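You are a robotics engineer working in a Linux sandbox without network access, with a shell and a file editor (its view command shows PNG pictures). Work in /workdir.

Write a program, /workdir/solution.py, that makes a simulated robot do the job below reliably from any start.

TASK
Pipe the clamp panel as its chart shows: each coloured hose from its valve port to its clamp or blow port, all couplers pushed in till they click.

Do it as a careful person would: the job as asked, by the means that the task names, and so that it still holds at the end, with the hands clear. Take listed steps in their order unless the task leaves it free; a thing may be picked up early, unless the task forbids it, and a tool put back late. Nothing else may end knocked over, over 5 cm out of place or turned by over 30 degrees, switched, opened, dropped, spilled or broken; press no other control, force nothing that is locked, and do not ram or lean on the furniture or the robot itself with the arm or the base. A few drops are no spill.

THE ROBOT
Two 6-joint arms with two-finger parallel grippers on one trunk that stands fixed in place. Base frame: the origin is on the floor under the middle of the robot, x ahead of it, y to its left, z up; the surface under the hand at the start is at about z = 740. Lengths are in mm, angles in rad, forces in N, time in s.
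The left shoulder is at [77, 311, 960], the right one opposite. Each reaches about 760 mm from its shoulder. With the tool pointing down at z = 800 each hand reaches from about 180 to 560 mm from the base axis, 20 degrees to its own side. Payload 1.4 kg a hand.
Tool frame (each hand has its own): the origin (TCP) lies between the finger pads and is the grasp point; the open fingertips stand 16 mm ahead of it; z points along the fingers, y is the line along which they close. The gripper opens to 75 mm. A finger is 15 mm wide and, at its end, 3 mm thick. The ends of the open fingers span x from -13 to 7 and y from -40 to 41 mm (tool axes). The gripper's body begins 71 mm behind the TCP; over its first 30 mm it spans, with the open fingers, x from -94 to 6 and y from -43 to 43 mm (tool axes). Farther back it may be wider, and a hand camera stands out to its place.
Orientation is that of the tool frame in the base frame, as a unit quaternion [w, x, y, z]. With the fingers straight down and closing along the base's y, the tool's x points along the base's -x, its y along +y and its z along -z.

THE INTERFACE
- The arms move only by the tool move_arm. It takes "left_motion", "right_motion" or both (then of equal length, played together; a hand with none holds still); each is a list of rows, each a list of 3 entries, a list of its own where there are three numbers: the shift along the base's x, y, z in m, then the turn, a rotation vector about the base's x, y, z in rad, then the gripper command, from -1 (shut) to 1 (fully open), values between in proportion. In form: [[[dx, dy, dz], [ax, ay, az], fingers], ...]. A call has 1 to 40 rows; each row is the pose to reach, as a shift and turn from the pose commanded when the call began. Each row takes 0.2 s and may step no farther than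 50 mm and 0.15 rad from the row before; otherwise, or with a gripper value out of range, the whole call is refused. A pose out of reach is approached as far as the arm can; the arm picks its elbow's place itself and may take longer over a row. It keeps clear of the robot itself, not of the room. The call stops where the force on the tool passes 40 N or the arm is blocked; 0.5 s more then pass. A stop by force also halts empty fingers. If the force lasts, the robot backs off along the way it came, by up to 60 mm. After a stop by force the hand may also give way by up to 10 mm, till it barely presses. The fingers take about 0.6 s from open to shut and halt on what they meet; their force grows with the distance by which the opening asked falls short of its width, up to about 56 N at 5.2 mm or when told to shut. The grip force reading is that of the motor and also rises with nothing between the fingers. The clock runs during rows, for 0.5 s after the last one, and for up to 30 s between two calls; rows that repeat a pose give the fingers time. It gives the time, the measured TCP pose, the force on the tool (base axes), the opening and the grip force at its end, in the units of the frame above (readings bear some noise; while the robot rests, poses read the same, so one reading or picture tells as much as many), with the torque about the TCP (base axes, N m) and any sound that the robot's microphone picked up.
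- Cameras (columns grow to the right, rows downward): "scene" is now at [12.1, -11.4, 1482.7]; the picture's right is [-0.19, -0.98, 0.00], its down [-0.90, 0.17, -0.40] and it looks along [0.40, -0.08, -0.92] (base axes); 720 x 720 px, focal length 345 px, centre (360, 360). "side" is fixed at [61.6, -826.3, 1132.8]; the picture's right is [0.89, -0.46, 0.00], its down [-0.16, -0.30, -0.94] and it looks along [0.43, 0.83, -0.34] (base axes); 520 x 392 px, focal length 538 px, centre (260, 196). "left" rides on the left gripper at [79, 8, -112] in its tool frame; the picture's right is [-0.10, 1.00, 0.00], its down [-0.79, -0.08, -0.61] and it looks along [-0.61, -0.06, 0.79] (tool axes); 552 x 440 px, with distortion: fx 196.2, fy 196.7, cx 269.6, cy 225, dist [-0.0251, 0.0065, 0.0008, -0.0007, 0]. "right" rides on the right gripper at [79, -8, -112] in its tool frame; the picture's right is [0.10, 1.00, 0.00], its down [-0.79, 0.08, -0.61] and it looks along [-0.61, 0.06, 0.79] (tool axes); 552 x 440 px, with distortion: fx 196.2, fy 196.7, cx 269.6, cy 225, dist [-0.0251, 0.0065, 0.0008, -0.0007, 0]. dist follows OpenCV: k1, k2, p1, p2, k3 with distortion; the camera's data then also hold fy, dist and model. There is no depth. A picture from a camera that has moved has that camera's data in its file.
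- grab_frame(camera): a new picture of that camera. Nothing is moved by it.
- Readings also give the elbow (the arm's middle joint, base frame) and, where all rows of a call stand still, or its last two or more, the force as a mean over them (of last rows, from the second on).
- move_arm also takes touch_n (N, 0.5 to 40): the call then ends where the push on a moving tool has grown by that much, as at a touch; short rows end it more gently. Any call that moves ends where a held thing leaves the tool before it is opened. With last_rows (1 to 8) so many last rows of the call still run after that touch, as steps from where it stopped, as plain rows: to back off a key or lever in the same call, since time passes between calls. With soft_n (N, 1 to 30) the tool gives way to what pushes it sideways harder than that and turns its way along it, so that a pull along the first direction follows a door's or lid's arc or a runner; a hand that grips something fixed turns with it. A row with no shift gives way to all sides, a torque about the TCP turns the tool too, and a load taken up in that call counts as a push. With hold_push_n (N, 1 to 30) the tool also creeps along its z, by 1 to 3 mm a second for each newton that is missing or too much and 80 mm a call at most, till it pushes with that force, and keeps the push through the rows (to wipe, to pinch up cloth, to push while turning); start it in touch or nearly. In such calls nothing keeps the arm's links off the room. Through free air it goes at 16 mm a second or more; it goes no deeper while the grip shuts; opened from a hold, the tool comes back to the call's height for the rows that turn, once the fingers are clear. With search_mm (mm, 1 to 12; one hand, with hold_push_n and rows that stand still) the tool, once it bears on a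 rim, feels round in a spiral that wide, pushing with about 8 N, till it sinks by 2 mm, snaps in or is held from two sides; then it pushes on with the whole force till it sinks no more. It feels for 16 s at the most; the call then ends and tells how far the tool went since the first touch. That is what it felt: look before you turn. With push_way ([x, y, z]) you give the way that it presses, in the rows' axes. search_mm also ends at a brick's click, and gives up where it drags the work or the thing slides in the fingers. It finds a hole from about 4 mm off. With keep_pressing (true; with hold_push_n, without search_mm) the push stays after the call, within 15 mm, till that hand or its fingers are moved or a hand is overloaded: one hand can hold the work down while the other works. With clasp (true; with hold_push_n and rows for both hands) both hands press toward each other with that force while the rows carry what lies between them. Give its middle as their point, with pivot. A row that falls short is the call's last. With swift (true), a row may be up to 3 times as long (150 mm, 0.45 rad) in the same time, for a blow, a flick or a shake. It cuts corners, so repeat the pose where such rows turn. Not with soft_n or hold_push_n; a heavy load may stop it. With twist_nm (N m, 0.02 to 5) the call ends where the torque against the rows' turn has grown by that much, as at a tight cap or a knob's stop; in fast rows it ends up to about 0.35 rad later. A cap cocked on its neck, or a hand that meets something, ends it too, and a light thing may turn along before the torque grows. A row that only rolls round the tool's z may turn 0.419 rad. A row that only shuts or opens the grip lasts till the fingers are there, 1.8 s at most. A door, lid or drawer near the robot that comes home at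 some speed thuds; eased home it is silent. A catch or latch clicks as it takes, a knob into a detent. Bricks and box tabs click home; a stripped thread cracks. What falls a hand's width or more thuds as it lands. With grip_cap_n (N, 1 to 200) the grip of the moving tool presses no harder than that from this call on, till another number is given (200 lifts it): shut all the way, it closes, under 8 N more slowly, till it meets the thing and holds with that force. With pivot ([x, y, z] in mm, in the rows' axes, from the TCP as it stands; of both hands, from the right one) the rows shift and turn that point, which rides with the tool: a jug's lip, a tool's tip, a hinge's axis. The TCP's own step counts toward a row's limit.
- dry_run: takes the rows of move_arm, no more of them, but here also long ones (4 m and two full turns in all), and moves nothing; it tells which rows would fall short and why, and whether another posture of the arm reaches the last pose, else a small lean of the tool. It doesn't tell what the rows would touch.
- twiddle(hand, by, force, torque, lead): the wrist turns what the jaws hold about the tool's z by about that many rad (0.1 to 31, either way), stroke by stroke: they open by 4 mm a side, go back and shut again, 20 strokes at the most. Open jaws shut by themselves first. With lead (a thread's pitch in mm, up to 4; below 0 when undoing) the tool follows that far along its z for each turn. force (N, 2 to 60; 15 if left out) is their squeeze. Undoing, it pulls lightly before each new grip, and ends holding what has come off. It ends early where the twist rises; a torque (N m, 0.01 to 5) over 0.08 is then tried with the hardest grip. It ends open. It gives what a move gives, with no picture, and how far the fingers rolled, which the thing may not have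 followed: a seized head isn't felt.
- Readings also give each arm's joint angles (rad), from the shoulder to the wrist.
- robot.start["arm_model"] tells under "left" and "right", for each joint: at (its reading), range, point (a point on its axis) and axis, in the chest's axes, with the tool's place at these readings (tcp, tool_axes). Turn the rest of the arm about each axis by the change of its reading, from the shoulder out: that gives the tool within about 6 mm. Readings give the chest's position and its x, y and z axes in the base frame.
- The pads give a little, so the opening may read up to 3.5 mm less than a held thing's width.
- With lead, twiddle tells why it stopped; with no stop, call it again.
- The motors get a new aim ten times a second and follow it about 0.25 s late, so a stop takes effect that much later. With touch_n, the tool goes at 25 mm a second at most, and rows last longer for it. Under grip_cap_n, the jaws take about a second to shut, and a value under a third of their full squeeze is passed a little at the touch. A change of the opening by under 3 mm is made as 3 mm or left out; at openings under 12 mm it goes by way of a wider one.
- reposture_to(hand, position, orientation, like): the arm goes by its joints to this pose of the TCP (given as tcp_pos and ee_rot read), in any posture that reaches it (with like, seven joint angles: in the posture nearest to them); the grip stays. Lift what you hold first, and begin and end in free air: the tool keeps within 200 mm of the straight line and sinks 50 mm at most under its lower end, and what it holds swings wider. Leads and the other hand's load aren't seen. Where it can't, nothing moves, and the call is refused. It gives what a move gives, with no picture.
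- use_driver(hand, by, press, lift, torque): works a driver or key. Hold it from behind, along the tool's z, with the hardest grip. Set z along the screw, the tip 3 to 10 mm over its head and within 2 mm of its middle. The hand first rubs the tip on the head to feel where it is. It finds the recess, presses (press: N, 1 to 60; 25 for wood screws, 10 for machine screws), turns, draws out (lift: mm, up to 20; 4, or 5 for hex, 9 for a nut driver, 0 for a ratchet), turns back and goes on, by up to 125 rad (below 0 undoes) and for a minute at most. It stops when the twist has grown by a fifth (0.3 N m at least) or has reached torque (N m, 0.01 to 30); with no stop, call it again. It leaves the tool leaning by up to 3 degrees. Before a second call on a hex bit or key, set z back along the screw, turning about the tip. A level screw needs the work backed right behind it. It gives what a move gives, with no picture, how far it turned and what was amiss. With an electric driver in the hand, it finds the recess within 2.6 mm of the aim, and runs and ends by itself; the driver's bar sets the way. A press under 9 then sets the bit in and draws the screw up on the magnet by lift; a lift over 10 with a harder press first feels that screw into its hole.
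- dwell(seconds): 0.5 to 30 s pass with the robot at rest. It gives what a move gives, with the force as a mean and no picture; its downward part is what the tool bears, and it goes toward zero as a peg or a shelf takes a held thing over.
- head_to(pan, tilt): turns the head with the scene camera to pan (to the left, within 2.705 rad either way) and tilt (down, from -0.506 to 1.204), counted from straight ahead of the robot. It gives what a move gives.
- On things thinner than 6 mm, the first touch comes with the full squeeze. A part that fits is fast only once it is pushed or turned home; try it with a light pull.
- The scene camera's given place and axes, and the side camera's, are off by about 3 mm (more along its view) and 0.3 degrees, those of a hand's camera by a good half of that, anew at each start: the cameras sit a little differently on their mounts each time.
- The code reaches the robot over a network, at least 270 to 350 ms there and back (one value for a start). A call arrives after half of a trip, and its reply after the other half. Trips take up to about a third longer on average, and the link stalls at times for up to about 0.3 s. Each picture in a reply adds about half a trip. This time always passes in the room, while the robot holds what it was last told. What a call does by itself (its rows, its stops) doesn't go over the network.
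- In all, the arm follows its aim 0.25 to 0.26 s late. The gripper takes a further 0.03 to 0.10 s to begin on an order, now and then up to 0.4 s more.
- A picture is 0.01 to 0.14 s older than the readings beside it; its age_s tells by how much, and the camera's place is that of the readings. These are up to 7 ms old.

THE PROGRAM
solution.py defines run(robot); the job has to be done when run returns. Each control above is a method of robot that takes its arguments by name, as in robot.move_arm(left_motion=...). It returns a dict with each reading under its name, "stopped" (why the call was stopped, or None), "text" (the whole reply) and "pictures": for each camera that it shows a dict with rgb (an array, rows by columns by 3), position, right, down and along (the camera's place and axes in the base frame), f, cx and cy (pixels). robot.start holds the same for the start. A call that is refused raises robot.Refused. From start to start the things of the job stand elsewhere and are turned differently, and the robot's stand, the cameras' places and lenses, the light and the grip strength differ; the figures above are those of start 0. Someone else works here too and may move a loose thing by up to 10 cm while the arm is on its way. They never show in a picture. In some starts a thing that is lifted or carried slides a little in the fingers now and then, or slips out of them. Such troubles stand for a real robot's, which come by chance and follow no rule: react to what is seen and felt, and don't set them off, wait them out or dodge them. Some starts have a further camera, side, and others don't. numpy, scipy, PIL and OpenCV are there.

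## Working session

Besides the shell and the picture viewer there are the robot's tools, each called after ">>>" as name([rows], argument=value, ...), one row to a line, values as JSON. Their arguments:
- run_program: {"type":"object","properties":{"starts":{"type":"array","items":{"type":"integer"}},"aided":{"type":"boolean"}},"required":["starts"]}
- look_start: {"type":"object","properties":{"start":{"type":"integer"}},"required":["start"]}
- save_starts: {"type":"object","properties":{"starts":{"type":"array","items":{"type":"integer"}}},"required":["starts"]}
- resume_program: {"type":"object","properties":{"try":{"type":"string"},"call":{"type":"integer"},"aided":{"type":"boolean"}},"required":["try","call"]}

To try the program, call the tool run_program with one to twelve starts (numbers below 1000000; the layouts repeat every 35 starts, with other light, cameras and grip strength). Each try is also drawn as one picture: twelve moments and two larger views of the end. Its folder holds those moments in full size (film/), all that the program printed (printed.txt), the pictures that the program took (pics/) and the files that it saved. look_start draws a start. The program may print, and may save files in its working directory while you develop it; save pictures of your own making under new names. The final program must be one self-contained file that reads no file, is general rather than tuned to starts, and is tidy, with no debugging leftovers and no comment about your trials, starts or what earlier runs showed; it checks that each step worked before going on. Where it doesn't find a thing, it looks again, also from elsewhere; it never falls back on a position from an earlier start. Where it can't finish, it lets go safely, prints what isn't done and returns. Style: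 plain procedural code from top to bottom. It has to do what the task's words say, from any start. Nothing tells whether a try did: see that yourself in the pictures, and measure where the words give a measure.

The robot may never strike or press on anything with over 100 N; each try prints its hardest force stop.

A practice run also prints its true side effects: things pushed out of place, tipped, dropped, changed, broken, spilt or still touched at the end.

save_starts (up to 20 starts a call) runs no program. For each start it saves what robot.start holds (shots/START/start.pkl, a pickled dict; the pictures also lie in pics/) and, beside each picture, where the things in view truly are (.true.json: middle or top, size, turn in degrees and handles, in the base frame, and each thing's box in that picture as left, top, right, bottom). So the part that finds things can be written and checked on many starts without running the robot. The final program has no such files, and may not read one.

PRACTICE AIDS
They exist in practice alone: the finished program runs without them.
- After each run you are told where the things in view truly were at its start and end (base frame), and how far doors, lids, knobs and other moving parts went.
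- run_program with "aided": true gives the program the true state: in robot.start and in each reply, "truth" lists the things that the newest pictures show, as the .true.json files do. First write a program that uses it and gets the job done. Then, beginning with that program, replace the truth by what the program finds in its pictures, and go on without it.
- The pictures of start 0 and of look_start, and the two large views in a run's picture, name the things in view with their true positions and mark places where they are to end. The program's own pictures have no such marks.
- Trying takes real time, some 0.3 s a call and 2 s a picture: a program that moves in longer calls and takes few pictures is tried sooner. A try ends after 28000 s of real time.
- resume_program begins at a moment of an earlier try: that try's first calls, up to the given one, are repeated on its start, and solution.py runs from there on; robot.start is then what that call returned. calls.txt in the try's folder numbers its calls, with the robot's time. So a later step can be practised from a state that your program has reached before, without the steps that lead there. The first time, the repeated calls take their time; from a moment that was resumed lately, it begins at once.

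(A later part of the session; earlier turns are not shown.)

```bash
cd /workdir; cat src/c_cam.py src/d_move.py src/e_look.py
```

```text
# ---------------------------------------------------------------- pictures

def make_view(picture):
    """An undistorted picture with its camera matrix and the camera's pose as it was read."""
    matrix = np.array([[picture["f"], 0, picture["cx"]], [0, picture.get("fy", picture["f"]), picture["cy"]], [0, 0, 1.0]])
    rgb = np.asarray(picture["rgb"], np.float32)
    if picture.get("dist") is not None:
        maps = cv2.initUndistortRectifyMap(matrix, np.asarray(picture["dist"], float), None, matrix,
                                           rgb.shape[1::-1], cv2.CV_32FC1)
        rgb = np.clip(cv2.remap(rgb, maps[0], maps[1], cv2.INTER_CUBIC, borderMode=cv2.BORDER_REPLICATE), 0, 255)
    axes = Rotation.from_matrix(np.array([picture["right"], picture["down"], picture["along"]], float).T).as_matrix()
    return {"rgb": rgb, "matrix": matrix, "pose": (np.array(picture["position"], float), axes),
            "hidden": np.zeros(rgb.shape[:2], bool)}


def project(view, points, pose=None):
    """Pixels (column, row) of points in the base frame."""
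    local = to_local(pose or view["pose"], points)
    return local[..., :2] / np.maximum(local[..., 2:], 5.0) * view["matrix"].diagonal()[:2] + view["matrix"][:2, 2]


def rays(view, pixels):
    flat = (np.asarray(pixels, float) - view["matrix"][:2, 2]) / view["matrix"].diagonal()[:2]
    return unit(np.concatenate([flat, np.ones_like(flat[..., :1])], -1) @ view["pose"][1].T)


def sample(image, pixels):
    """Bilinear samples at a two-dimensional array of pixels."""
    return cv2.remap(image, pixels.astype(np.float32), None, cv2.INTER_LINEAR, borderMode=cv2.BORDER_REPLICATE)


def warmth(rgb):
    return (rgb[..., 0] - rgb[..., 2]) / (rgb[..., 0] + rgb[..., 2] + 40)


def fill_hull(canvas, pixels, value):
    corners = np.round(np.clip(pixels, -2e4, 2e4) * 16).astype(np.int32)
    cv2.fillConvexPoly(canvas, cv2.convexHull(corners), value, cv2.LINE_8, 4)


# ---------------------------------------------------------------- the panel as a landmark

def draw_lettering():
    """The plate's lettering at 4 px/mm, as the robot reads it."""
    sheet = np.zeros((1000, 1200), np.uint8)
    for text, left, right, top, bottom, stroke in LETTERING:
        strokes = np.zeros((300, 1200), np.uint8)
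        cv2.putText(strokes, text, (20, 250), cv2.FONT_HERSHEY_SIMPLEX, 8, 255, 1)
        if text == "1":
            cv2.line(strokes, (62, 250), (150, 250), 255)
        rows, cols = np.nonzero(strokes)
        ys = np.interp(cols, (cols.min(), cols.max()), (left - stroke / 2, right + stroke / 2))
        xs = np.interp(rows, (rows.min(), rows.max()), (top - stroke / 2, bottom + stroke / 2))
        for x, y in zip(xs, ys):
            cv2.circle(sheet, (round((150 - y) * 64), round((125 - x) * 64)), round(stroke * 30), 255, -1, cv2.LINE_8, 4)
    return sheet


SHEET = draw_lettering()


def draw_panel(view, panel):
    """What the camera should see of the panel: one picture of its lettering, one of its brass and lamps."""
    zoom = 4
    height, width = view["rgb"].shape[:2]
    matrix = np.array([[zoom, 0, (zoom - 1) / 2], [0, zoom, (zoom - 1) / 2], [0, 0, 1]]) @ view["matrix"]
    big = {"matrix": matrix, "pose": compose(inverse(panel), view["pose"])}
    eye, axes = big["pose"]
    warp = matrix @ axes.T @ np.c_[(0, -0.25, 0), (-0.25, 0, 0), np.array([125, 150, PLATE_Z]) - eye]
    letters = cv2.warpPerspective(SHEET, warp, (width * zoom, height * zoom))
    brass = np.zeros_like(letters)
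    solids = [(box_corners(box), 0) for box in BLOCKS] + [(box_corners(BLOW_BLOCK), 255)]
    solids.sort(key=lambda solid: -np.linalg.norm(solid[0].mean(0) - eye))
    solids += [(np.r_[ring(lamp - UP, 2.8, 8), ring(lamp + UP, 2.0, 8)], 255) for lamp in LAMPS]
    for port in sorted(np.r_[VALVE_PORTS, CLAMP_PORTS], key=lambda port: -np.linalg.norm(port - eye)):
        nut = [ring(port - depth * UP, radius, 6) for depth, radius in ((7.4, 10.2), (1.8, 10.2), (0.4, 8.8))]
        solids += [(np.concatenate(nut), 255), (ring(port, 5.0, 16), 0)]
    for corners, value in solids:
        if to_local(big["pose"], corners)[:, 2].max() > 5:
            fill_hull(letters, project(big, corners), 0)
            fill_hull(brass, project(big, corners), value)
    return [cv2.GaussianBlur(cv2.resize(layer, (width, height), interpolation=cv2.INTER_AREA).astype(np.float32), (0, 0), 0.7)
            for layer in (letters, brass)]


def match_marks(view, panel, reach):
    """For each mark in sight: its place, its expected pixel, its match at all shifts within reach, its firmness."""
    marks = [(0, ((bottom - 3, right - 3, PLATE_Z), (top + 3, left + 3, PLATE_Z))) for _, left, right, top, bottom, _ in LETTERING]
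    marks += [(1, (port - (11, 10, 8), port + (11, 10, 0))) for port in np.r_[VALVE_PORTS, CLAMP_PORTS]]
    marks += [(1, (lamp - (5, 5, 1), lamp + (5, 5, 1))) for lamp in LAMPS]
    drawn = draw_panel(view, panel)
    layers = [np.pad(layer, reach, mode="edge") for layer in (view["rgb"].min(2), warmth(view["rgb"]))]
    matches = []
    for layer, box in marks:
        corners = to_base(panel, box_corners(box))
        pixels = project(view, corners)
        (left, top), (right, bottom) = np.floor(pixels.min(0) - 0.5).astype(int), np.ceil(pixels.max(0) + 1.5).astype(int)
        if min(left, top) < 0 or right > drawn[0].shape[1] or bottom > drawn[0].shape[0]:
            continue
        patch = drawn[layer][top:bottom, left:right]
        if to_local(view["pose"], corners)[:, 2].min() < 20 or patch.std() < 12 or view["hidden"][top:bottom, left:right].mean() > 0.1:
            continue
        fit = cv2.matchTemplate(layers[layer][top:bottom + 2 * reach, left:right + 2 * reach], patch, cv2.TM_CCOEFF_NORMED)
        slopes = np.stack(np.gradient(patch)[::-1], -1).reshape(-1, 2)
        values, vectors = np.linalg.eigh(slopes.T @ slopes)
        noise = 0.25 + 0.006 * max(patch.shape)
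        firmness = np.sqrt(np.maximum(values, 0) / values[1])[:, None] * vectors.T / noise
        matches.append((corners.mean(0), project(view, corners.mean(0)), fit, firmness))
    return matches


def pixel_jacobian(view, points):
    steps = np.diag([0.1] * 3 + [1e-3] * 3)
    return np.stack([(project(view, points, nudged(view["pose"], step)) - project(view, points)) / step.sum() for step in steps], -1)


def peak_near(fit, guess, radius):
    """The sub-pixel shift and the height of the peak of a match near a guessed shift, or None."""
    reach = len(fit) // 2
    col, row = np.clip(np.round(guess).astype(int) + reach, radius, 2 * reach - radius)
    window = fit[row - radius:row + radius + 1, col - radius:col + radius + 1]
    i, j = np.unravel_index(window.argmax(), window.shape)
    if min(i, j) == 0 or max(i, j) == 2 * radius or window[i, j] < 0.65:
        return None
    w = window[i - 1:i + 2, j - 1:j + 2].astype(float)
    mixed = (w[0, 0] + w[2, 2] - w[0, 2] - w[2, 0]) / 4
    curve = np.array([[w[1, 0] + w[1, 2] - 2 * w[1, 1], mixed], [mixed, w[0, 1] + w[2, 1] - 2 * w[1, 1]]])
    offset = -np.linalg.solve(curve - 1e-4 * np.eye(2), [(w[1, 2] - w[1, 0]) / 2, (w[2, 1] - w[0, 1]) / 2])
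    return np.array([col + j, row + i]) - radius - reach + np.clip(offset, -1, 1), w[1, 1]


def register(view, panel, spread):
    """Correct a view's camera pose by the panel's marks, given the covariance of that pose.

    Returns the information matrix of what the marks told, or None if too few of them agree.
    """
    prior = view["pose"]
    trial = dict(view)
    for reach in (32, 5, 4):
        matches = match_marks(trial, panel, reach)
        if len(matches) < 4:
            return None
        shifts = np.zeros((len(matches), 2))
        if reach > 5:
            guesses = RANDOM.multivariate_normal(np.zeros(6), spread, 12000) * RANDOM.uniform(0.5, 2.0, (12000, 1))
            shifts = np.einsum("mij,gj->gmi", pixel_jacobian(trial, np.array([m[0] for m in matches])), guesses)
            cells = np.clip(np.round(shifts).astype(int) + reach, 0, 2 * reach)
            votes = sum(cv2.GaussianBlur(cv2.dilate(np.maximum(m[2], 0) ** 3, np.ones((3, 3))), (0, 0), 1.0)
                        [cells[:, k, 1], cells[:, k, 0]] for k, m in enumerate(matches))
            shifts = shifts[votes.argmax()]
        peaks = [(m, peak_near(m[2], shift, 4 if reach > 4 else 3)) for m, shift in zip(matches, shifts)]
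        peaks = [(m[0], m[1] + peak[0], m[3] * min(1.0, 0.1 / max(1 - peak[1], 0.01))) for m, peak in peaks if peak]
        if len(peaks) < 4:
            return None
        points, pixels, weights = (np.array(column) for column in zip(*peaks))
        whiten = np.linalg.cholesky(np.linalg.inv(spread)).T

        def misfit(step):
            errors = project(view, points, nudged(prior, step)) - pixels
            return np.r_[np.einsum("mij,mj->mi", weights, errors).ravel(), whiten @ step]

        step = least_squares(misfit, step_between(prior, trial["pose"]), loss="soft_l1", x_scale="jac").x
        result = least_squares(misfit, step, loss="cauchy", f_scale=1.5, x_scale="jac")
        trial["pose"] = nudged(prior, result.x)
    good = np.linalg.norm(project(trial, points) - pixels, axis=1) < 1.3
    view["dbg"] = (points, pixels, good, len(matches))  # DEV
    if good.sum() < max(4, 0.35 * len(matches)):
        return None
    view["pose"] = trial["pose"]
    rows = np.einsum("mij,mjk->mik", weights[good], pixel_jacobian(view, points[good])).reshape(-1, 6)
    return rows.T @ rows


def find_panel(view):
    """The panel's pose from a picture taken from above, or None."""
    xs, ys = np.arange(700, 60, -2.0), np.arange(450, -450, -2.0)
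    grid = np.stack(np.broadcast_arrays(xs[:, None], ys[None, :], TABLE_Z + PLATE_Z), -1)
    top = sample(view["rgb"].min(2), project(view, grid))
    top = np.clip(top - cv2.morphologyEx(top, cv2.MORPH_OPEN, np.ones((9, 9))), 0, 80)
    best = (-1.0, None)
    for yaw in np.arange(-30, 30.1, 1.5):
        spin = cv2.getRotationMatrix2D((74.5, 62), yaw, 1.0)
        pattern = cv2.warpAffine(cv2.resize(SHEET, (150, 125), interpolation=cv2.INTER_AREA), spin, (150, 125))
        fit = cv2.matchTemplate(top, cv2.GaussianBlur(pattern.astype(np.float32), (0, 0), 1.0), cv2.TM_CCOEFF_NORMED)
        _, score, _, (col, row) = cv2.minMaxLoc(fit)
        if score > best[0]:
            best = (score, (np.array([xs[row] - 124, ys[col] - 149, TABLE_Z]), turn(np.radians(yaw) * UP)))
    panel = best[1]
    lever = np.r_[np.cross(UP, view["pose"][0] - panel[0]), UP]
    spread = np.diag([4.0, 4.0, 0.01, 1e-5, 1e-5, 1e-5]) ** 2 + np.outer(lever, lever) * 0.02 ** 2
    trial = dict(view)
    if register(trial, panel, spread) is None:
        return None
    view["dbg"] = trial["dbg"]  # DEV
    place, axes = compose(view["pose"], compose(inverse(trial["pose"]), panel))
    return np.r_[place[:2], TABLE_Z], turn(np.arctan2(axes[1, 0], axes[0, 0]) * UP)

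# ---------------------------------------------------------------- moving

def row_counts(hand, track):
    """How many full-speed rows each stretch of a joint track takes."""
    places, axes = linkage(hand, track)[0]
    steps = step_between((places[:-1], axes[:-1]), (places[1:], axes[1:]))
    return np.maximum.reduce([length(steps[:, :3]) / 42, length(steps[:, 3:]) / 0.13, abs(np.diff(track, axis=0)).max(1) / 0.16]) + 1e-6


def subdivide(corners, pieces):
    return np.concatenate([corners[:1]] + [np.linspace(a, b, pieces + 1)[1:] for a, b in zip(corners, corners[1:])])


def send(job, tracks):
    """Play one row for each posture of equally long joint tracks."""
    count = len(next(iter(tracks.values())))
    for first in range(0, count, 40):
        motions = {}
        for hand, track in tracks.items():
            places, axes = linkage(hand, np.clip(track[first:first + 40], JOINT_RANGE[0] + 0.02, JOINT_RANGE[1] - 0.02))[0]
            motions[hand + "_motion"] = [[(step[:3] / 1000).tolist(), step[3:].tolist(), job["gap"][hand] / 37.5 - 1]
                                         for step in unwrapped(step_between(job["aim"][hand], (places, axes)))]
            job["aim"][hand] = (places[-1], axes[-1])
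        job["reply"] = job["robot"].move_arm(**motions)
        if job["reply"]["stopped"] or "out of reach" in job["reply"]["text"]:
            job["aim"].update({hand: read_pose(job["reply"], hand) for hand in tracks})
            raise RuntimeError(job["reply"]["stopped"] or "a pose was out of reach")


def unwrapped(steps):
    """Steps whose rotation vectors run on smoothly past half a turn."""
    for before, step in zip(steps, steps[1:]):
        if length(step[3:] - before[3:]) > np.pi:
            step[3:] -= 2 * np.pi * unit(step[3:])
    return steps


def drive(job, routes, pace=1.0):
    """Move one or both arms smoothly through lists of postures."""
    tracks = {hand: subdivide(np.array([solve_joints(hand, job["aim"][hand]), *route]), max(2, 40 // len(route)))
              for hand, route in routes.items()}
    marks = {hand: np.r_[0, np.cumsum(row_counts(hand, track))] for hand, track in tracks.items()}
    count = int(max(mark[-1] for mark in marks.values()) / pace) + 3
    speeds = np.minimum(3, np.minimum(np.arange(1, count + 1), np.arange(count, 0, -1)))
    parts = np.r_[np.cumsum(speeds) / speeds.sum(), 1.0]
    send(job, {hand: np.stack([np.interp(parts * marks[hand][-1], marks[hand], angles) for angles in track.T], -1)
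               for hand, track in tracks.items()})


def straight(job, hand, start, end):
    """Postures along the straight way between two poses of the tool."""
    return joints_to(job, hand, nudged(start, times(np.linspace(0.125, 1, 8), step_between(start, end))))


def glide(job, hand, pose, pace=0.3):
    """Move the tool straight to a pose, keeping the lead that its aim has over it."""
    lead = np.clip(solve_joints(hand, job["aim"][hand]) - joints_now(job, hand), -0.03, 0.03)
    drive(job, {hand: straight(job, hand, tool_now(job, hand), pose) + lead}, pace)


def settle(job, hand, pose, tolerance):
    """Glide to a pose and take up what the joints' friction leaves."""
    for _ in range(4):
        glide(job, hand, pose)
        if length(tool_now(job, hand)[0] - pose[0]) < tolerance:
            break


def set_gap(job, hand, gap):
    job["gap"][hand] = gap
    send(job, {hand: [solve_joints(hand, job["aim"][hand])] * 3})


def find_route(job, hand, goal):
    """Postures by which an arm gets to a goal with room all the way."""
    start, gap = joints_now(job, hand), max(job["gap"][hand], 15)
    nodes = [start, goal]
    for joints in (start, goal, (start + goal) / 2):
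        place, axes = tool_at(job["trim"], hand, joints)
        shifts = np.r_[times((50, 110, 180), UP), RANDOM.uniform((-60, -40, 0), (90, 140, 200), (6, 3)) * (1, SIDE[hand], 1)]
        nodes += [node for node in joints_to(job, hand, (place + shifts, axes)) if leeway(node) > 0.03]
    room = clearance(job, hand, np.array(nodes), gap)
    stops = [k for k in range(2, len(nodes)) if room[k] > 20]
    cost = cdist(*[np.array(nodes) * (2, 2, 1.5, 1, 1, 0.7)] * 2) + 0.1
    routes = [(0, 1)] + [(0, a, 1) for a in stops] + [(0, a, b, 1) for a in stops for b in stops if a != b]
    spare = {}

    def slack(a, b):
        if (a, b) not in spare:
            track = np.linspace(nodes[a], nodes[b], 6 + int(12 * cost[a, b]))
            places = linkage(hand, track)[0][0]
            needed = np.minimum.reduce([min(room[k], 22) - 2 + 0.1 * length(places - places[end]) for k, end in ((a, 0), (b, -1))])
            spare[a, b] = (clearance(job, hand, track, gap) - np.minimum(needed, 20)).min()
        return spare[a, b]

    routes.sort(key=lambda route: cost[route[:-1], route[1:]].sum())
    for allowance in (0, -12):
        for route in routes:
            if all(slack(a, b) >= allowance for a, b in zip(route, route[1:])):
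                return [nodes[k] for k in route[1:]]
    raise RuntimeError(f"the {hand} arm has no clear way")


def loosen(job, hand):
    """After a long move the play in the joints is unknown again."""
    play = TRIM_ROWS[hand][PLAY]
    job["trim"][play] = job["doubt"][play] = job["doubt"][:, play] = 0.0
    job["doubt"][play, play] = ARM_DOUBT[PLAY] ** 2


def travel(job, hand, pose, pace=1.0):
    """Take the tool to a pose by a way that is clear of everything."""
    goal = joints_to(job, hand, pose)
    if abs(goal - joints_now(job, hand)).max() > 0.03:
        drive(job, {hand: find_route(job, hand, goal)}, pace)
        loosen(job, hand)


def parked(hand):
    return np.array([290.0, 410.0 * SIDE[hand], 1010.0]), tool_axes(0.0, 0.2)


def park(job, hand):
    travel(job, hand, parked(hand))


# ---------------------------------------------------------------- looking

def screens(job):
    """What may stand in a camera's way: each tool's pose and gap, and balls that fill the rest of the arms."""
    tools, balls = [], []
    for hand in HANDS:
        gap = job["reply"][hand + "_finger_gap"]
        centres, radii = arm_balls(job, hand, joints_now(job, hand)[None], gap)
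        tools.append((tool_now(job, hand), gap))
        balls.append(np.c_[centres[0], radii][to_local(tools[-1][0], centres[0])[:, 2] < -70])
    return tools, np.concatenate(balls)


def hidden_pixels(view, target=None):
    """The pixels that the arms cover; with a target, only by their parts in front of it."""
    tools, balls = view["screens"]
    eye = view["pose"][0]
    solids = []
    for tool, gap in tools:
        for side in (-1, 1):
            faces = [to_base(tool, np.c_[FINGER[:, 0], side * (gap / 2 + outer * FINGER[:, 2]), FINGER[:, 1]]) for outer in (0, 1)]
            if target is None:
                in_front = True
            elif length(target - tool[0]) < 35:
                in_front = side * to_local(tool, eye)[1] > gap / 2
            else:
                in_front = length(faces[0] - eye).min() < length(target - eye)
            if in_front:
                solids += [np.r_[faces[0][k:k + 4], faces[1][k:k + 4]] for k in range(0, len(FINGER) - 2, 2)]
    far = length(balls[:, :3] - eye)
    balls = balls[(far > 70) & (far < (np.inf if target is None else length(target - eye)))]
    sight = unit(balls[:, :3] - eye)
    across = unit(np.cross(sight, view["pose"][1][:, 0]))
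    solids += list(balls[:, None, :3] + balls[:, 3, None, None] * (ring(0, 1, 10)[:, :2] @ np.stack([across, np.cross(sight, across)], 1)))
    mask = np.zeros(view["rgb"].shape[:2], np.uint8)
    for corners in solids:
        if to_local(view["pose"], corners)[:, 2].min() > 5:
            fill_hull(mask, project(view, corners), 1)
    return mask


def camera_at(job, trim, hand, joints):
    return compose(tool_at(trim, hand, joints), nudged(job["mount"][hand], trim[TRIM_ROWS[hand][MOUNT]]))


def look(job, camera):
    """Take a picture. Where a hand's camera sees the panel, this also improves that arm's calibration."""
    view = make_view(job["robot"].grab_frame(camera=camera)["pictures"][camera])
    view["screens"] = screens(job)
    if camera not in HANDS:
        view["pose"] = job["head"] or view["pose"]
        return view
    joints = solve_joints(camera, compose(view["pose"], inverse(job["mount"][camera])))
    view["pose"] = expected = camera_at(job, job["trim"], camera, joints)
    view["hidden"] = hidden_pixels(view)
    slopes = np.zeros((6, len(FIRST_TRIM)))
    for k in np.r_[:4, TRIM_ROWS[camera].ravel()]:
        change = 0.01 * FIRST_DOUBT[k] * np.eye(len(FIRST_TRIM))[k]
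        slopes[:, k] = step_between(expected, camera_at(job, job["trim"] + change, camera, joints)) / change[k]
    spread = slopes @ job["doubt"] @ slopes.T + np.diag([0.5] * 3 + [0.0015] * 3) ** 2
    told = register(view, job["panel"], spread)
    view["sure"] = told is not None
    if view["sure"]:
        gain = job["doubt"] @ slopes.T @ np.linalg.inv(spread)
        job["trim"] += gain @ step_between(expected, view["pose"])
        job["doubt"] -= gain @ (spread - np.linalg.inv(np.linalg.inv(spread) + told)) @ gain.T
        job["doubt"] = (job["doubt"] + job["doubt"].T) / 2
        view["screens"] = screens(job)
    view.update(joints=joints, expected=expected)  # DEV
    return view


def in_sight(job, hand, tools, points):
    """Whether points lie in the part of a hand's picture that its own gripper leaves free."""
    eyes, axes = compose(tools, job["mount"][hand])
    x, y, z = np.moveaxis((points - eyes[:, None]) @ axes, -1, 0)
    return (abs(x) < 1.1 * z) & (y > -0.9 * z) & (y < np.clip(abs(x) - 0.62 * z, -0.3 * z, 0.3 * z))


def viewpoint(job, hand, coupler, across, facing, shunned=()):
    """A free pose from which a hand sees a coupler from near by, across a given direction, and the panel too.

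    With facing above zero it prefers to look against that direction. It keeps away from shunned camera places.
    """
    count = 8000
    targets = to_base(coupler, times((2, 18, 34), UP))
    sight = unit(level(RANDOM.uniform(-np.pi, np.pi, count)) - times(np.tan(RANDOM.uniform(0.35, 1.4, count)), UP))
    far = RANDOM.uniform(130, 300, count)
    within = unit(np.c_[RANDOM.uniform(-1.0, 1.0, count), RANDOM.uniform(-0.8, 0.1, count), np.ones(count)])
    axes = turn(times(RANDOM.uniform(-np.pi, np.pi, count), sight)) @ turn(np.pi * unit(sight + within))
    eyes = targets[1] - times(far, sight)
    tools = compose((eyes, axes), inverse(job["mount"][hand]))
    joints = joints_to(job, hand, tools)
    marks = in_sight(job, hand, tools, to_base(job["panel"], np.r_[VALVE_PORTS, CLAMP_PORTS] - 20 * UP)).sum(1)
    worth = (length(np.cross(sight, across)) * length(np.cross(sight, coupler[1][:, 2])) ** 2 * (2 + np.minimum(marks, 6))
             * (1 - facing * dot(sight, across)) / far / (6 + length(joints - joints_now(job, hand))))
    for eye in shunned:
        worth *= np.interp(length(sight - unit(targets[1] - eye)), (0.1, 0.6), (0.05, 1))
    usable = np.flatnonzero((leeway(joints) > 0.1) & in_sight(job, hand, tools, targets).all(1))
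    other = OTHER[hand]
    places, sizes = arm_balls(job, other, joints_now(job, other)[None], job["reply"][other + "_finger_gap"])
    things = np.r_[hose_balls(job), np.c_[places[0], sizes]]
    things = things[cdist(things[:, :3], targets).min(1) > 18]
    for target, loss in zip(targets, (0.25, 0.5, 0.7)):
        back = unit(eyes[usable] - target)
        along = np.maximum(back @ (things[:, :3] - target).T, 0)
        miss = np.sqrt(np.maximum(length(things[:, :3] - target) ** 2 - along ** 2, 0)) - things[:, 3] - 0.1 * along
        worth[usable] *= np.interp(miss.min(1), (2, 10), (loss, 1))
        worth[usable] *= np.where(bench_distance(job, target + times(np.arange(12, 100, 8)[:, None], back)).min(0) < 0, loss, 1)
    between = targets[0] + np.linspace(0.1, 0.9, 12)[:, None, None] * (eyes[usable] - targets[0])
    usable = usable[box_distance(between, ROBOT_BOXES).min(0) > 4]
    for batch in np.array_split(usable[np.argsort(-worth[usable])], len(usable) // 60 + 1):
        for k in batch[clearance(job, hand, joints[batch], job["gap"][hand]) > 32] if len(batch) else ():
            return tools[0][k], tools[1][k]
    raise RuntimeError(f"the {hand} hand finds no place to look from")


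def pose_by_panel(job, hand, x, y, z, heading, lean):
    """A pose given for the left hand in the panel's frame and in degrees; for the right hand it is mirrored."""
    return compose(job["panel"], (np.array([x, y * SIDE[hand], z]), tool_axes(heading * SIDE[hand] * DEGREE, lean * DEGREE)))


def calibrate(job, hand):
    """Look at the panel from several postures."""
    sure = 0
    for place in [(20, 110, 190, -30, 5), (-20, 150, 110, 0, -25), (30, -40, 130, -10, 5), (50, 80, 130, -115, 15),
                  (0, 40, 140, -70, 35), (0, 120, 220, -60, 0), (60, 0, 200, 0, 0)]:
        if sure < 5:
            travel(job, hand, pose_by_panel(job, hand, *place))
            sure += look(job, hand)["sure"]
    park(job, hand)
    if sure < 3:
        raise RuntimeError(f"the {hand} hand's camera doesn't find the panel")
```

```bash
cd /workdir; cat src/f_see.py
```

```text
# ---------------------------------------------------------------- finding couplers in pictures

COLOURS = ("red", "blue", "yellow", "green", "black")
# Hue and least saturation; brass looks like the yellow hose.
TINTS = {"red": (2, 0.3), "blue": (217, 0.26), "yellow": (42, 0.4), "green": (130, 0.2)}
STEEL, BRASS, RUBBER = range(3)
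MIDDLE, COLLAR_TOP, SLEEVE, RADIUS = 18.0, 18.6, 29.0, 7.8
# Spots on a coupler's edges: the part inside, the distance from the tip, the radius, the angle round
# from the camera's side, which way is outward (0 sideways, 1 toward the hose, -1 toward the tip), weight.
EDGES = np.array(
    [(STEEL, z, 3.7, angle, 0, 0.7) for z in (2, 4.5, 9, 11.5) for angle in (-90, 90)] + [(STEEL, 0.5, 3.0, 0, -1, 0.7)]
    + [(BRASS, z, RADIUS, angle, 0, 2.0) for z in (15, 17) for angle in (-90, 90)]
    + [(part, z, RADIUS, angle, way, 1.0) for part, z, way in ((BRASS, 13.5, -1), (BRASS, COLLAR_TOP, 1), (RUBBER, COLLAR_TOP, -1))
       for angle in (-50, -32, -12, 12, 32, 50)]
    + [(RUBBER, z, RADIUS, angle, 0, 1.0) for z in (21, 24, 27, 30, 33, 36) for angle in (-90, 90)]
    + [(RUBBER, 38.8, RADIUS, angle, 1, 1.0) for angle in (-56, 56)]
    + [(RUBBER, z, radius, angle, 0, 0.8) for z, radius in ((44.5, 4.4), (50, 3.0), (56, 3.0)) for angle in (-90, 90)])
# Spots inside it: the part, the distance from the tip, the angle round from the camera's side.
INSIDE = np.array([(BRASS, 16, angle) for angle in (-50, -30, -10, 10, 30, 50)]
                  + [(RUBBER, z, angle) for z in (22, 28, 34) for angle in (-40, 0, 40)])
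# In the panel's frame: where couplers are sought, the valves' black coils, and places from which a hand looks.
WORK_AREA = ((-260, -480, 0), (218, 520, 120))
COIL_ROW = ((78, -120, 0), (135, 120, 120))
LOOKOUTS = [(20, 275, 255, -75, 3), (30, 350, 240, -70, -5), (20, 130, 270, -70, 0)]
# How far out from its port the middle of a hose is, while its other end stands on the table.
ARCH_RADIUS = 85.0


def ramp(values, zero, one):
    return np.clip((values - zero) / (one - zero), 0, 1)


def likeness(rgb, colour):
    """How much each pixel looks like a colour, from 0 to 1."""
    hue, saturation, value = cv2.split(cv2.cvtColor(rgb, cv2.COLOR_RGB2HSV))
    saturation = saturation * value / (value + 6)
    if colour == "steel":
        return ramp(value, 15, 45) * ramp(saturation, 0.6, 0.35)
    if colour == "black":
        return ramp(value, 125, 45) * ramp(saturation, 0.42, 0.18)
    middle, least = TINTS[colour]
    return ramp(abs((hue - middle + 180) % 360 - 180), 30, 14) * ramp(saturation, least, least + 0.3)


def tinted(view, colour, target=None):
    """The view with the layers that a coupler of one colour near a target is matched against."""
    rgb = cv2.GaussianBlur(view["rgb"], (0, 0), 0.5)
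    seen = 1 - hidden_pixels(view, target).astype(np.float32)
    seen[[0, -1]] = seen[:, [0, -1]] = 0
    brass = likeness(rgb, "yellow")
    brass = np.maximum(brass, ramp(rgb[..., 0], 150, 220) * ramp(warmth(rgb), 0.04, 0.15) * cv2.dilate(brass, np.ones((7, 7))))
    return dict(view, shades=np.sqrt(rgb + 4), parts=np.dstack([likeness(rgb, "steel"), brass, likeness(rgb, colour), seen]),
                trust=np.array([1.0, 1.0, 0.5 if colour == "black" else 1.0]))


def coupler_pixels(view, guesses, z, front, side):
    """For each guess of a coupler's middle and axis, the pixels of spots so far from its tip, toward the camera and aside."""
    middles, axes = guesses[:, :3], unit(guesses[:, 3:])
    sides = unit(np.cross(axes, view["pose"][0] - middles))
    frames = np.stack([axes, np.cross(sides, axes), sides, middles - view["pose"][0]], 1) @ view["pose"][1] @ view["matrix"].T
    points = np.stack(np.broadcast_arrays(np.subtract(z, MIDDLE), front, side, 1), -1).astype(np.float32) @ frames.astype(np.float32)
    return points[..., :2] / np.maximum(points[..., 2:], 5)


def close_scores(view, guesses):
    """How well the edges and colours in a view fit each guess: about 0.2 to 0.6 for a true one."""
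    part, z, radius, angle, way, weight = EDGES.T
    on_far_rim = way * (z != COLLAR_TOP) * dot(guesses[:, 3:], view["pose"][0] - guesses[:, :3])[:, None] > 0
    edges = coupler_pixels(view, guesses, z, np.where(on_far_rim, -radius, radius) * np.cos(angle * DEGREE), radius * np.sin(angle * DEGREE))
    along = unit(np.diff(coupler_pixels(view, guesses, (10, 30), 0, 0), axis=1))
    across = unit(np.diff(coupler_pixels(view, guesses, MIDDLE, 0, (-7, 7)), axis=1))
    outward = times(way, along) + times((way == 0) * np.sign(angle), across)
    inner, outer = sample(view["parts"], edges - 1.6 * outward), sample(view["parts"], edges + 1.1 * outward)
    contrast = length(sample(view["shades"], edges - 0.9 * outward) - sample(view["shades"], edges + 0.9 * outward))
    own = (slice(None), np.arange(len(EDGES)), part.astype(int))
    marks = (inner[own] * (0.35 * (1 - outer[own]) + 0.9 * contrast / (contrast + 3)) - 0.2) * inner[..., 3] * outer[..., 3]
    weight = weight * view["trust"][own[2]]
    part, z, angle = INSIDE.T
    inside = sample(view["parts"], coupler_pixels(view, guesses, z, RADIUS * np.cos(angle * DEGREE), RADIUS * np.sin(angle * DEGREE)))
    filling = (inside[:, np.arange(len(INSIDE)), part] - 0.6) * inside[..., 3]
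    return (marks @ weight + filling @ view["trust"][part]) / weight.sum()


def far_scores(view, guesses):
    """How much each guess looks like the thick end of a thin hose, from 0 to about 1."""
    def bars(z, radius, offset):
        sides = offset[..., None] + (-radius - 4, -0.45 * radius, 0.45 * radius, radius + 4)
        tints = sample(view["slim"], coupler_pixels(view, guesses, np.broadcast_to(z[:, None], sides.shape).ravel(), 0, sides.ravel()))
        left, inner, other, right = np.moveaxis(tints.reshape(-1, *sides.shape), -1, 0)
        return np.maximum(np.minimum(inner, other) - 0.7 * np.maximum(left, right) - 0.3 * np.minimum(left, right), 0).mean(-1).max(-1)

    runs = np.arange(6, 60, 9.0)
    sleeve = bars(np.array([22.0, 28.0, 34.0]), 8.5, np.zeros((1, 3)))
    hose = bars(44 + runs, 2.0, np.outer(np.linspace(-1, 1, 9) ** 3 + np.linspace(-1, 1, 9), runs ** 2 / 280))
    beyond = sample(view["slim"], coupler_pixels(view, guesses, (2, 7, 2, 7, -5), 0, (-6, -6, 6, 6, 0))).mean(1)
    collar = sample(view["parts"], coupler_pixels(view, guesses, 16, 6.5, (-4, 0, 4)))[..., BRASS].mean(1)
    return sleeve ** 0.6 * (hose + 0.02) ** 0.6 * (1 - beyond) * (1 + 0.4 * collar)


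def best_fits(view, guesses, rate, count):
    """Improve the best distinct guesses by random steps. Returns them and their scores, best first.

    rate(trials, origins) scores trials, given the guesses that they began as.
    """
    scores = np.concatenate([rate(some, some) for some in np.array_split(guesses, len(guesses) // 2000 + 1)])
    chosen = []
    while len(chosen) < count and scores.max() > -np.inf:
        chosen.append(guesses[scores.argmax()])
        aside = np.cross(guesses[:, :3] - chosen[-1][:3], unit(chosen[-1][:3] - view["pose"][0]))
        scores[(length(aside) < 5) & (length(guesses[:, 3:] - chosen[-1][3:]) < 0.5)] = -np.inf
    fits, origins = np.array(chosen), np.repeat(chosen, 40, 0)
    for size in np.geomspace(2.0, 0.2, 12):
        steps = RANDOM.normal(0, size, (len(fits), 40, 6)) * (1, 1, 1, 0.06, 0.06, 0.06)
        steps[..., :3] += times(RANDOM.normal(0, 2 * size, steps.shape[:2]), unit(fits[:, None, :3] - view["pose"][0]))
        steps[:, 0] = 0
        trials = (fits[:, None] + steps).reshape(-1, 6)
        trials[:, 3:] = unit(trials[:, 3:])
        scores = rate(trials, origins).reshape(-1, 40)
        fits = trials.reshape(-1, 40, 6)[np.arange(len(fits)), scores.argmax(1)]
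    order = np.argsort(-scores.max(1))
    return fits[order], scores.max(1)[order]


def as_guess(coupler):
    return np.r_[to_base(coupler, MIDDLE * UP), coupler[1][:, 2]]


def as_coupler(guess):
    return coupler_pose(guess[:3] - MIDDLE * unit(guess[3:]), guess[3:])


def spread_of(place, tilt, way=np.zeros(3)):
    """The covariance of a guess that is so unsure in place and tilt, and besides along one way."""
    return np.diag(np.repeat((place, tilt), 3)) ** 2 + np.pad(np.outer(way, way), (0, 3))


def refine(views, guess, spread, noises, least):
    """Fit a coupler in each view and join what they tell; noises says by how many mm each view may be off.

    Returns the better guess, its covariance and each view's score.
    """
    sightings, scores = {}, np.zeros(len(views))

    def joined():
        doubt = np.linalg.inv(np.linalg.inv(spread) + sum(weight for _, weight in sightings.values()))
        return guess + doubt @ sum((weight @ (fit - guess) for fit, weight in sightings.values()), np.zeros(6)), doubt

    for k in 2 * list(range(len(views))):
        sightings.pop(k, None)
        expected, doubt = joined()
        root = np.linalg.cholesky(doubt + spread_of(1.5 + noises[k], 0.03))
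        whiten = np.linalg.inv(root)
        guesses = expected + RANDOM.normal(size=(2500, 6)) @ root.T * RANDOM.uniform(0.4, 1.7, (2500, 1))
        fits, marks = best_fits(views[k], guesses, lambda trials, _: close_scores(views[k], trials) - 0.005 * length((trials - expected) @ whiten.T) ** 2, 5)
        scores[k] = marks[0]
        if marks[0] > least:
            sight = unit(fits[0, :3] - views[k]["pose"][0])
            side = unit(np.cross(sight, fits[0, 3:]))
            rows = np.array([np.r_[side / noises[k], 0, 0, 0], np.r_[np.cross(side, sight) / (noises[k] + 0.4), 0, 0, 0],
                             np.r_[0, 0, 0, side * min(100 * marks[0], 35)]])
            sightings[k] = fits[0], rows.T @ rows
    return *joined(), scores


def slimmed(view, colour, distance):
    """The view with one more layer: what has this colour and, at this distance, is no wider than a coupler."""
    view = tinted(view, colour)
    rubber, seen = view["parts"][..., RUBBER], view["parts"][..., 3]
    disc = cv2.getStructuringElement(cv2.MORPH_ELLIPSE, (int(30 * view["matrix"][0, 0] / distance) | 1,) * 2)
    if colour == "black":
        shade = view["shades"].max(2)
        slim = np.sqrt(rubber) * ramp(cv2.morphologyEx(shade, cv2.MORPH_CLOSE, disc) / shade, 1.08, 1.4)
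    else:
        slim = np.sqrt(cv2.morphologyEx(rubber, cv2.MORPH_TOPHAT, disc))
    thick = ramp(cv2.GaussianBlur(slim * seen, (0, 0), len(disc) / 10), 0.35, 0.8).astype(float) + 1e-9
    return dict(view, slim=slim * seen, chance=thick.ravel() / thick.sum())


def sleeve_of(guesses):
    return guesses[..., :3] + (SLEEVE - MIDDLE) * guesses[..., 3:]


def search(views, lodge):
    """The likeliest couplers anywhere in some views, best first, each with its score in every view.

    lodge(eye, rays) gives places and axes that sleeves on these rays might have.
    """
    def guesses_on(view, sights):
        sleeves, axes = lodge(view["pose"][0], sights)
        return np.c_[sleeves - (SLEEVE - MIDDLE) * axes, axes][:12000]

    def rating(some):
        return lambda trials, origins: (sum(far_scores(view, trials) for view in some)
                                        - 0.01 * length((trials - origins) / np.repeat((5.0, 0.2), 3)) ** 2)

    leads = []
    for view in views:
        rows, cols = np.unravel_index(RANDOM.choice(view["slim"].size, 60000, p=view["chance"]), view["slim"].shape)
        guesses = guesses_on(view, rays(view, np.c_[cols, rows]))
        if len(guesses):
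            fits = best_fits(view, guesses, rating([view]), 20)[0][:10]
            leads += [fits, guesses_on(view, np.tile(unit(sleeve_of(fits) - view["pose"][0]), (1000, 1)))]
    found = []
    for fit in best_fits(views[0], np.concatenate(leads), rating(views), 20)[0] if leads else ():
        if all(length(np.cross(sleeve_of(fit - other), unit(other[:3] - view["pose"][0]))) > 15 for other, _ in found for view in views):
            found.append((fit, np.array([far_scores(view, fit[None])[0] for view in views])))
    return found


def rested(guess, reach):
    """The coupler of a guess, laid flat on the table if its sleeve is no farther than reach above it."""
    if (guess[2] + np.array([-4.0, 20.0]) * guess[5]).max() < TABLE_Z + RADIUS + reach:
        guess = np.r_[guess[:2], TABLE_Z + RADIUS, guess[3:5], 0.0]
    return as_coupler(guess)


def arch_from(plugged, side, views):
    """The middle of a hose that arches from a plugged coupler to one side and the way that it runs on there, or None."""
    outs = side * RANDOM.uniform(10, 205, 20000) * DEGREE
    guesses = np.c_[plugged[0] + ARCH_RADIUS * level(outs) + times(RANDOM.uniform(25, 105, len(outs)), UP),
                    unit(level(RANDOM.normal(outs, 0.25)) + times(RANDOM.uniform(-0.8, 0.1, len(outs)), UP))]
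    runs, sides = combinations(MIDDLE + np.linspace(-32, 32, 9), (-7, -1.5, 1.5, 7))

    def ridge(view, trials):
        left, inner, other, right = sample(view["slim"], coupler_pixels(view, trials, runs, 0, sides)).reshape(-1, 9, 4).T
        return np.sqrt(np.maximum((inner + other) / 2 - np.maximum(left, right), 0)).mean(0)

    def rate(trials, _):
        out = (trials[:, :3] - plugged[0]) * (1, 1, 0)
        return (np.mean([ridge(view, trials) for view in views], 0) - 0.002 * (length(out) - ARCH_RADIUS) ** 2
                - 0.2 * length(trials[:, 3:] - unit(unit(out) - 0.35 * UP)) ** 2 - 5e-5 * (trials[:, 2] - plugged[0][2] - 60) ** 2)

    fits, scores = best_fits(views[0], guesses, rate, 10)
    log("   arch", fits[0, :3], np.degrees([bearing(fits[0, :3] - plugged[0]), bearing(fits[0, 3:]), np.arcsin(fits[0, 5])]).round(), [int(100 * ridge(view, fits[:1])[0]) for view in views], (100 * scores[0]).round(), (100 * scores[length(fits[:, :3] - fits[0, :3]) > 15][:1]).round())  # DEV
    return (fits[0, :3], fits[0, 3:]) if sum(ridge(view, fits[:1])[0] > 0.35 for view in views) > 1 else None


def from_above(views, colour):
    return [slimmed(view, colour, 0.85 * (view["pose"][0][2] - TABLE_Z)) for view in views]


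def find_arch(job, hand, colour):
    """Find the middle of a hose that is plugged at one end, and note where its other end should stand."""
    park(job, hand)
    views = [look(job, "scene")]
    for place in ((20, 90, 215, -70, 5), (30, 150, 215, -60, 10), (60, 40, 225, -10, 0)):
        travel(job, hand, pose_by_panel(job, hand, *place))
        views.append(look(job, hand))
        arch = arch_from(job["ends"][colour][0], SIDE[hand], from_above(views, colour))
        log("   true", [t["centre"] for t in DEV.get("now") or [] if t["name"] == colour + " air hose"])  # DEV
        if arch:
            job["ends"][colour][1:] = [coupler_pose(np.r_[(arch[0] + 95 * arch[1])[:2], TABLE_Z], UP)]
            return arch
    raise RuntimeError(f"the {colour} hose isn't in sight at its port")


def resting_ends(job, colour, views):
    """The couplers of a hose that rest on the bench: two that lie, or one that stands while the other is plugged."""
    plugged, views = job["ends"][colour][:job["plugged"][colour]], from_above(views, colour)

    def lodge(eye, sights):
        rises = RANDOM.uniform(0.0, 1.0, len(sights)) ** (0.7 if plugged else 6) * (90 if plugged else 40) * DEGREE
        axes = times(np.cos(rises), level(RANDOM.uniform(-np.pi, np.pi, len(sights)))) + times(np.sin(rises), UP)
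        heights = TABLE_Z + 8 + 22 * np.sin(rises) + np.maximum(RANDOM.uniform(-60, 50, len(sights)), 0)
        places = eye + times((heights - eye[2]) / np.minimum(sights[:, 2], -0.05), sights)
        local = to_local(job["panel"], places)
        fit = (box_distance(local, [WORK_AREA]) < 0) & (box_distance(local, [COIL_ROW]) > 0)
        fit &= abs(np.minimum(bench_distance(job, places) - 8, bench_distance(job, places - 27 * axes) - 2)) < 7
        for end in job["ends"][colour][1:] if plugged else ():
            fit &= length((places - end[0])[:, :2]) < 70
        return places[fit], axes[fit]

    found = search(views, lodge)
    log("   found", colour, *[(to_local(job["panel"], f[:3]).round(), (s * 100).round()) for f, s in found[:3]])  # DEV
    return [rested(fit, 8.0) for fit, scores in found if scores.max() > 0.65 or scores.sum() > 0.45 * (len(views) + 0.3)][:2 - len(plugged)]


def survey(job, colour, first=None):
    """Find the couplers that are not plugged. The hands look from more and more places till one hose's are found."""
    for hand in HANDS:
        park(job, hand)
    views = [look(job, "scene")]
    wanted = 2 - job["plugged"][colour]
    ends = resting_ends(job, colour, views) or job["ends"][colour][job["plugged"][colour]:]
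    first = first or ("right" if ends and to_local(job["panel"], ends[0][0])[1] < 0 else "left")
    for count, (hand, place) in enumerate((hand, place) for hand in (first, OTHER[first]) for place in LOOKOUTS):
        travel(job, hand, shifted(pose_by_panel(job, hand, *place), RANDOM.uniform(-12, 12, 3)))
        views.append(look(job, hand))
        ends = resting_ends(job, colour, views)
        if len(ends) == wanted or count == len(LOOKOUTS) - 1:
            park(job, hand)
        if len(ends) == wanted:
            break
    park(job, hand)
    case(job, "survey", colour, views, job["panel"])  # DEV
    for other in COLOURS:
        done = job["plugged"][other]
        if other == colour:
            job["ends"][other][done:] = ends
        elif done < 2:
            job["ends"][other][done:] = resting_ends(job, other, views) or job["ends"][other][done:]
    if not ends:
        raise RuntimeError(f"no free {colour} coupler is in sight")


def hanging_end(job, colour, held, views):
    """The coupler that hangs from a held one, or None."""
    def lodge(eye, sights):
        places = eye + times(dot(held[0] - 80 * UP - eye, sights) + RANDOM.uniform(-220, 220, len(sights)), sights)
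        out, down = length((places - held[0])[:, :2]), held[0][2] - places[:, 2]
        fit = (out < 210) & (down > -50) & (down < 210) & (np.hypot(out, down) > 55) & (dot(places - eye, sights) > 80)
        return places[fit], unit(UP + RANDOM.normal(0, 0.17, (fit.sum(), 3)))

    found = search([slimmed(view, colour, 0.8 * length(held[0] - 80 * UP - view["pose"][0])) for view in views], lodge)
    log("   hanging", colour, *[(to_local(held, f[:3]).round(), (s * 100).round()) for f, s in found[:3]])  # DEV
    return as_coupler(found[0][0]) if found and np.sort(found[0][1])[-2] > 0.35 else None


def find_hanging(job, colour, holder):
    """Find the free end of a hose that a hand holds up, with the head's and both hands' cameras."""
    other = OTHER[holder]
    for x, y, z, heading, lean in ((330, 170, 1100, -70, 60), (400, 210, 1060, -80, 65), (290, 230, 1080, -50, 45)):
        travel(job, other, (np.array([x, y * SIDE[other], z]), tool_axes(heading * SIDE[other] * DEGREE, lean * DEGREE)))
        job["reply"] = job["robot"].dwell(seconds=1.0)
        views = [look(job, camera) for camera in ("scene", *HANDS)]
        end = hanging_end(job, colour, held_now(job, holder), views)
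        case(job, "hang", colour, views, shifted(held_now(job, holder), -150 * UP), holder, end)  # DEV
        if end:
            return end
    raise RuntimeError(f"the {colour} hose's hanging end isn't in sight")


def measure_coupler(job, colour, views, end):
    """A free coupler's pose from near views; the last of them counts most."""
    noises = [2.0] * (len(views) - 1) + [0.5]
    guess, _, scores = refine([tinted(view, colour) for view in views], as_guess(end), spread_of(7.0, 0.2), noises, 0.12)
    case(job, "free", colour, views, end, None, as_coupler(guess), scores)  # DEV
    if scores.min() < 0.12:
        raise RuntimeError(f"the {colour} coupler isn't where it was seen")
    return rested(guess, 3.0 if len(views) == 1 else 0.8)


def anchored(job, view, port):
    """A view that showed too few of the panel's marks, with its camera shifted so that at least one port fits."""
    for place, pixel, fit, _ in () if view["sure"] else match_marks(view, job["panel"], 14):
        peak = length(place - port) < 10 and peak_near(fit, (0, 0), 14)
        if peak:
            eye = place - length(place - view["pose"][0]) * rays(view, pixel + peak[0])
            return dict(view, pose=(eye, view["pose"][1]), sure=True)
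    return view


def measure_held(job, colour, views, held, port, margin):
    """A held coupler's pose near a port, from its own hand's view and a watcher's, and whether each of them told.

    The fingers hide much of it, so it counts as pivoted in them only where that fits better by a margin.
    """
    views = [anchored(job, tinted(view, colour, to_base(held, SLEEVE * UP)), port) for view in views]
    axes, noises = np.kron(np.eye(2), held[1]), [0.5 if view["sure"] else 2.5 for view in views]
    firm, pivoted = (refine(views, as_guess(held), axes @ np.diag([4.5, 1.5, 4.5, pivot, 0.03, 0.001]) ** 2 @ axes.T, noises, 0.06)
                     for pivot in (0.025, 0.2))
    guess, _, scores = pivoted if pivoted[2][1] > max(firm[2][1], 0.06) + margin else firm
    tip, axis = as_coupler(guess)[0], unit(guess[3:])
    job["scores"] = scores  # DEV
    return (tip, turn(np.cross(held[1][:, 2], axis)) @ held[1]), [score > 0.06 and view["sure"] for score, view in zip(scores, views)]


def is_seated(colour, views, seat):
    """Whether most of some views show a sleeve of this colour at its seat."""
    z, angle = combinations((24, 29, 34), (-0.45, 0, 0.45))
    shares = [sample(likeness(view["rgb"], colour), coupler_pixels(view, as_guess(seat)[None], z, RADIUS * np.cos(angle), RADIUS * np.sin(angle))).mean()
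              for view in views]
    log("   seated", colour, 100 * np.array(shares))  # DEV
    return np.median(shares) > 0.25


def read_chart(job, view):
    """The colours that the chart shows for the valve ports and for the clamp ports, each from the left, or None."""
    patch = np.stack(combinations([0], np.arange(-15, 16, 1.5), np.arange(-12, 13, 3)), -1)
    rows = []
    for line_ends in CHART_LINE_ENDS:
        pixels = project(view, to_base(compose(job["panel"], CHART), line_ends[:, None] + patch))
        shares = np.stack([sample(likeness(view["rgb"], colour), pixels).mean(1) for colour in COLOURS], 1)
        ports, picks = linear_sum_assignment(-shares)
        log("chart", picks, shares[ports, picks] * 100)  # DEV
        if shares[ports, picks].min() < 0.06:
            return None
        rows.append([COLOURS[k] for k in picks])
    return rows
```

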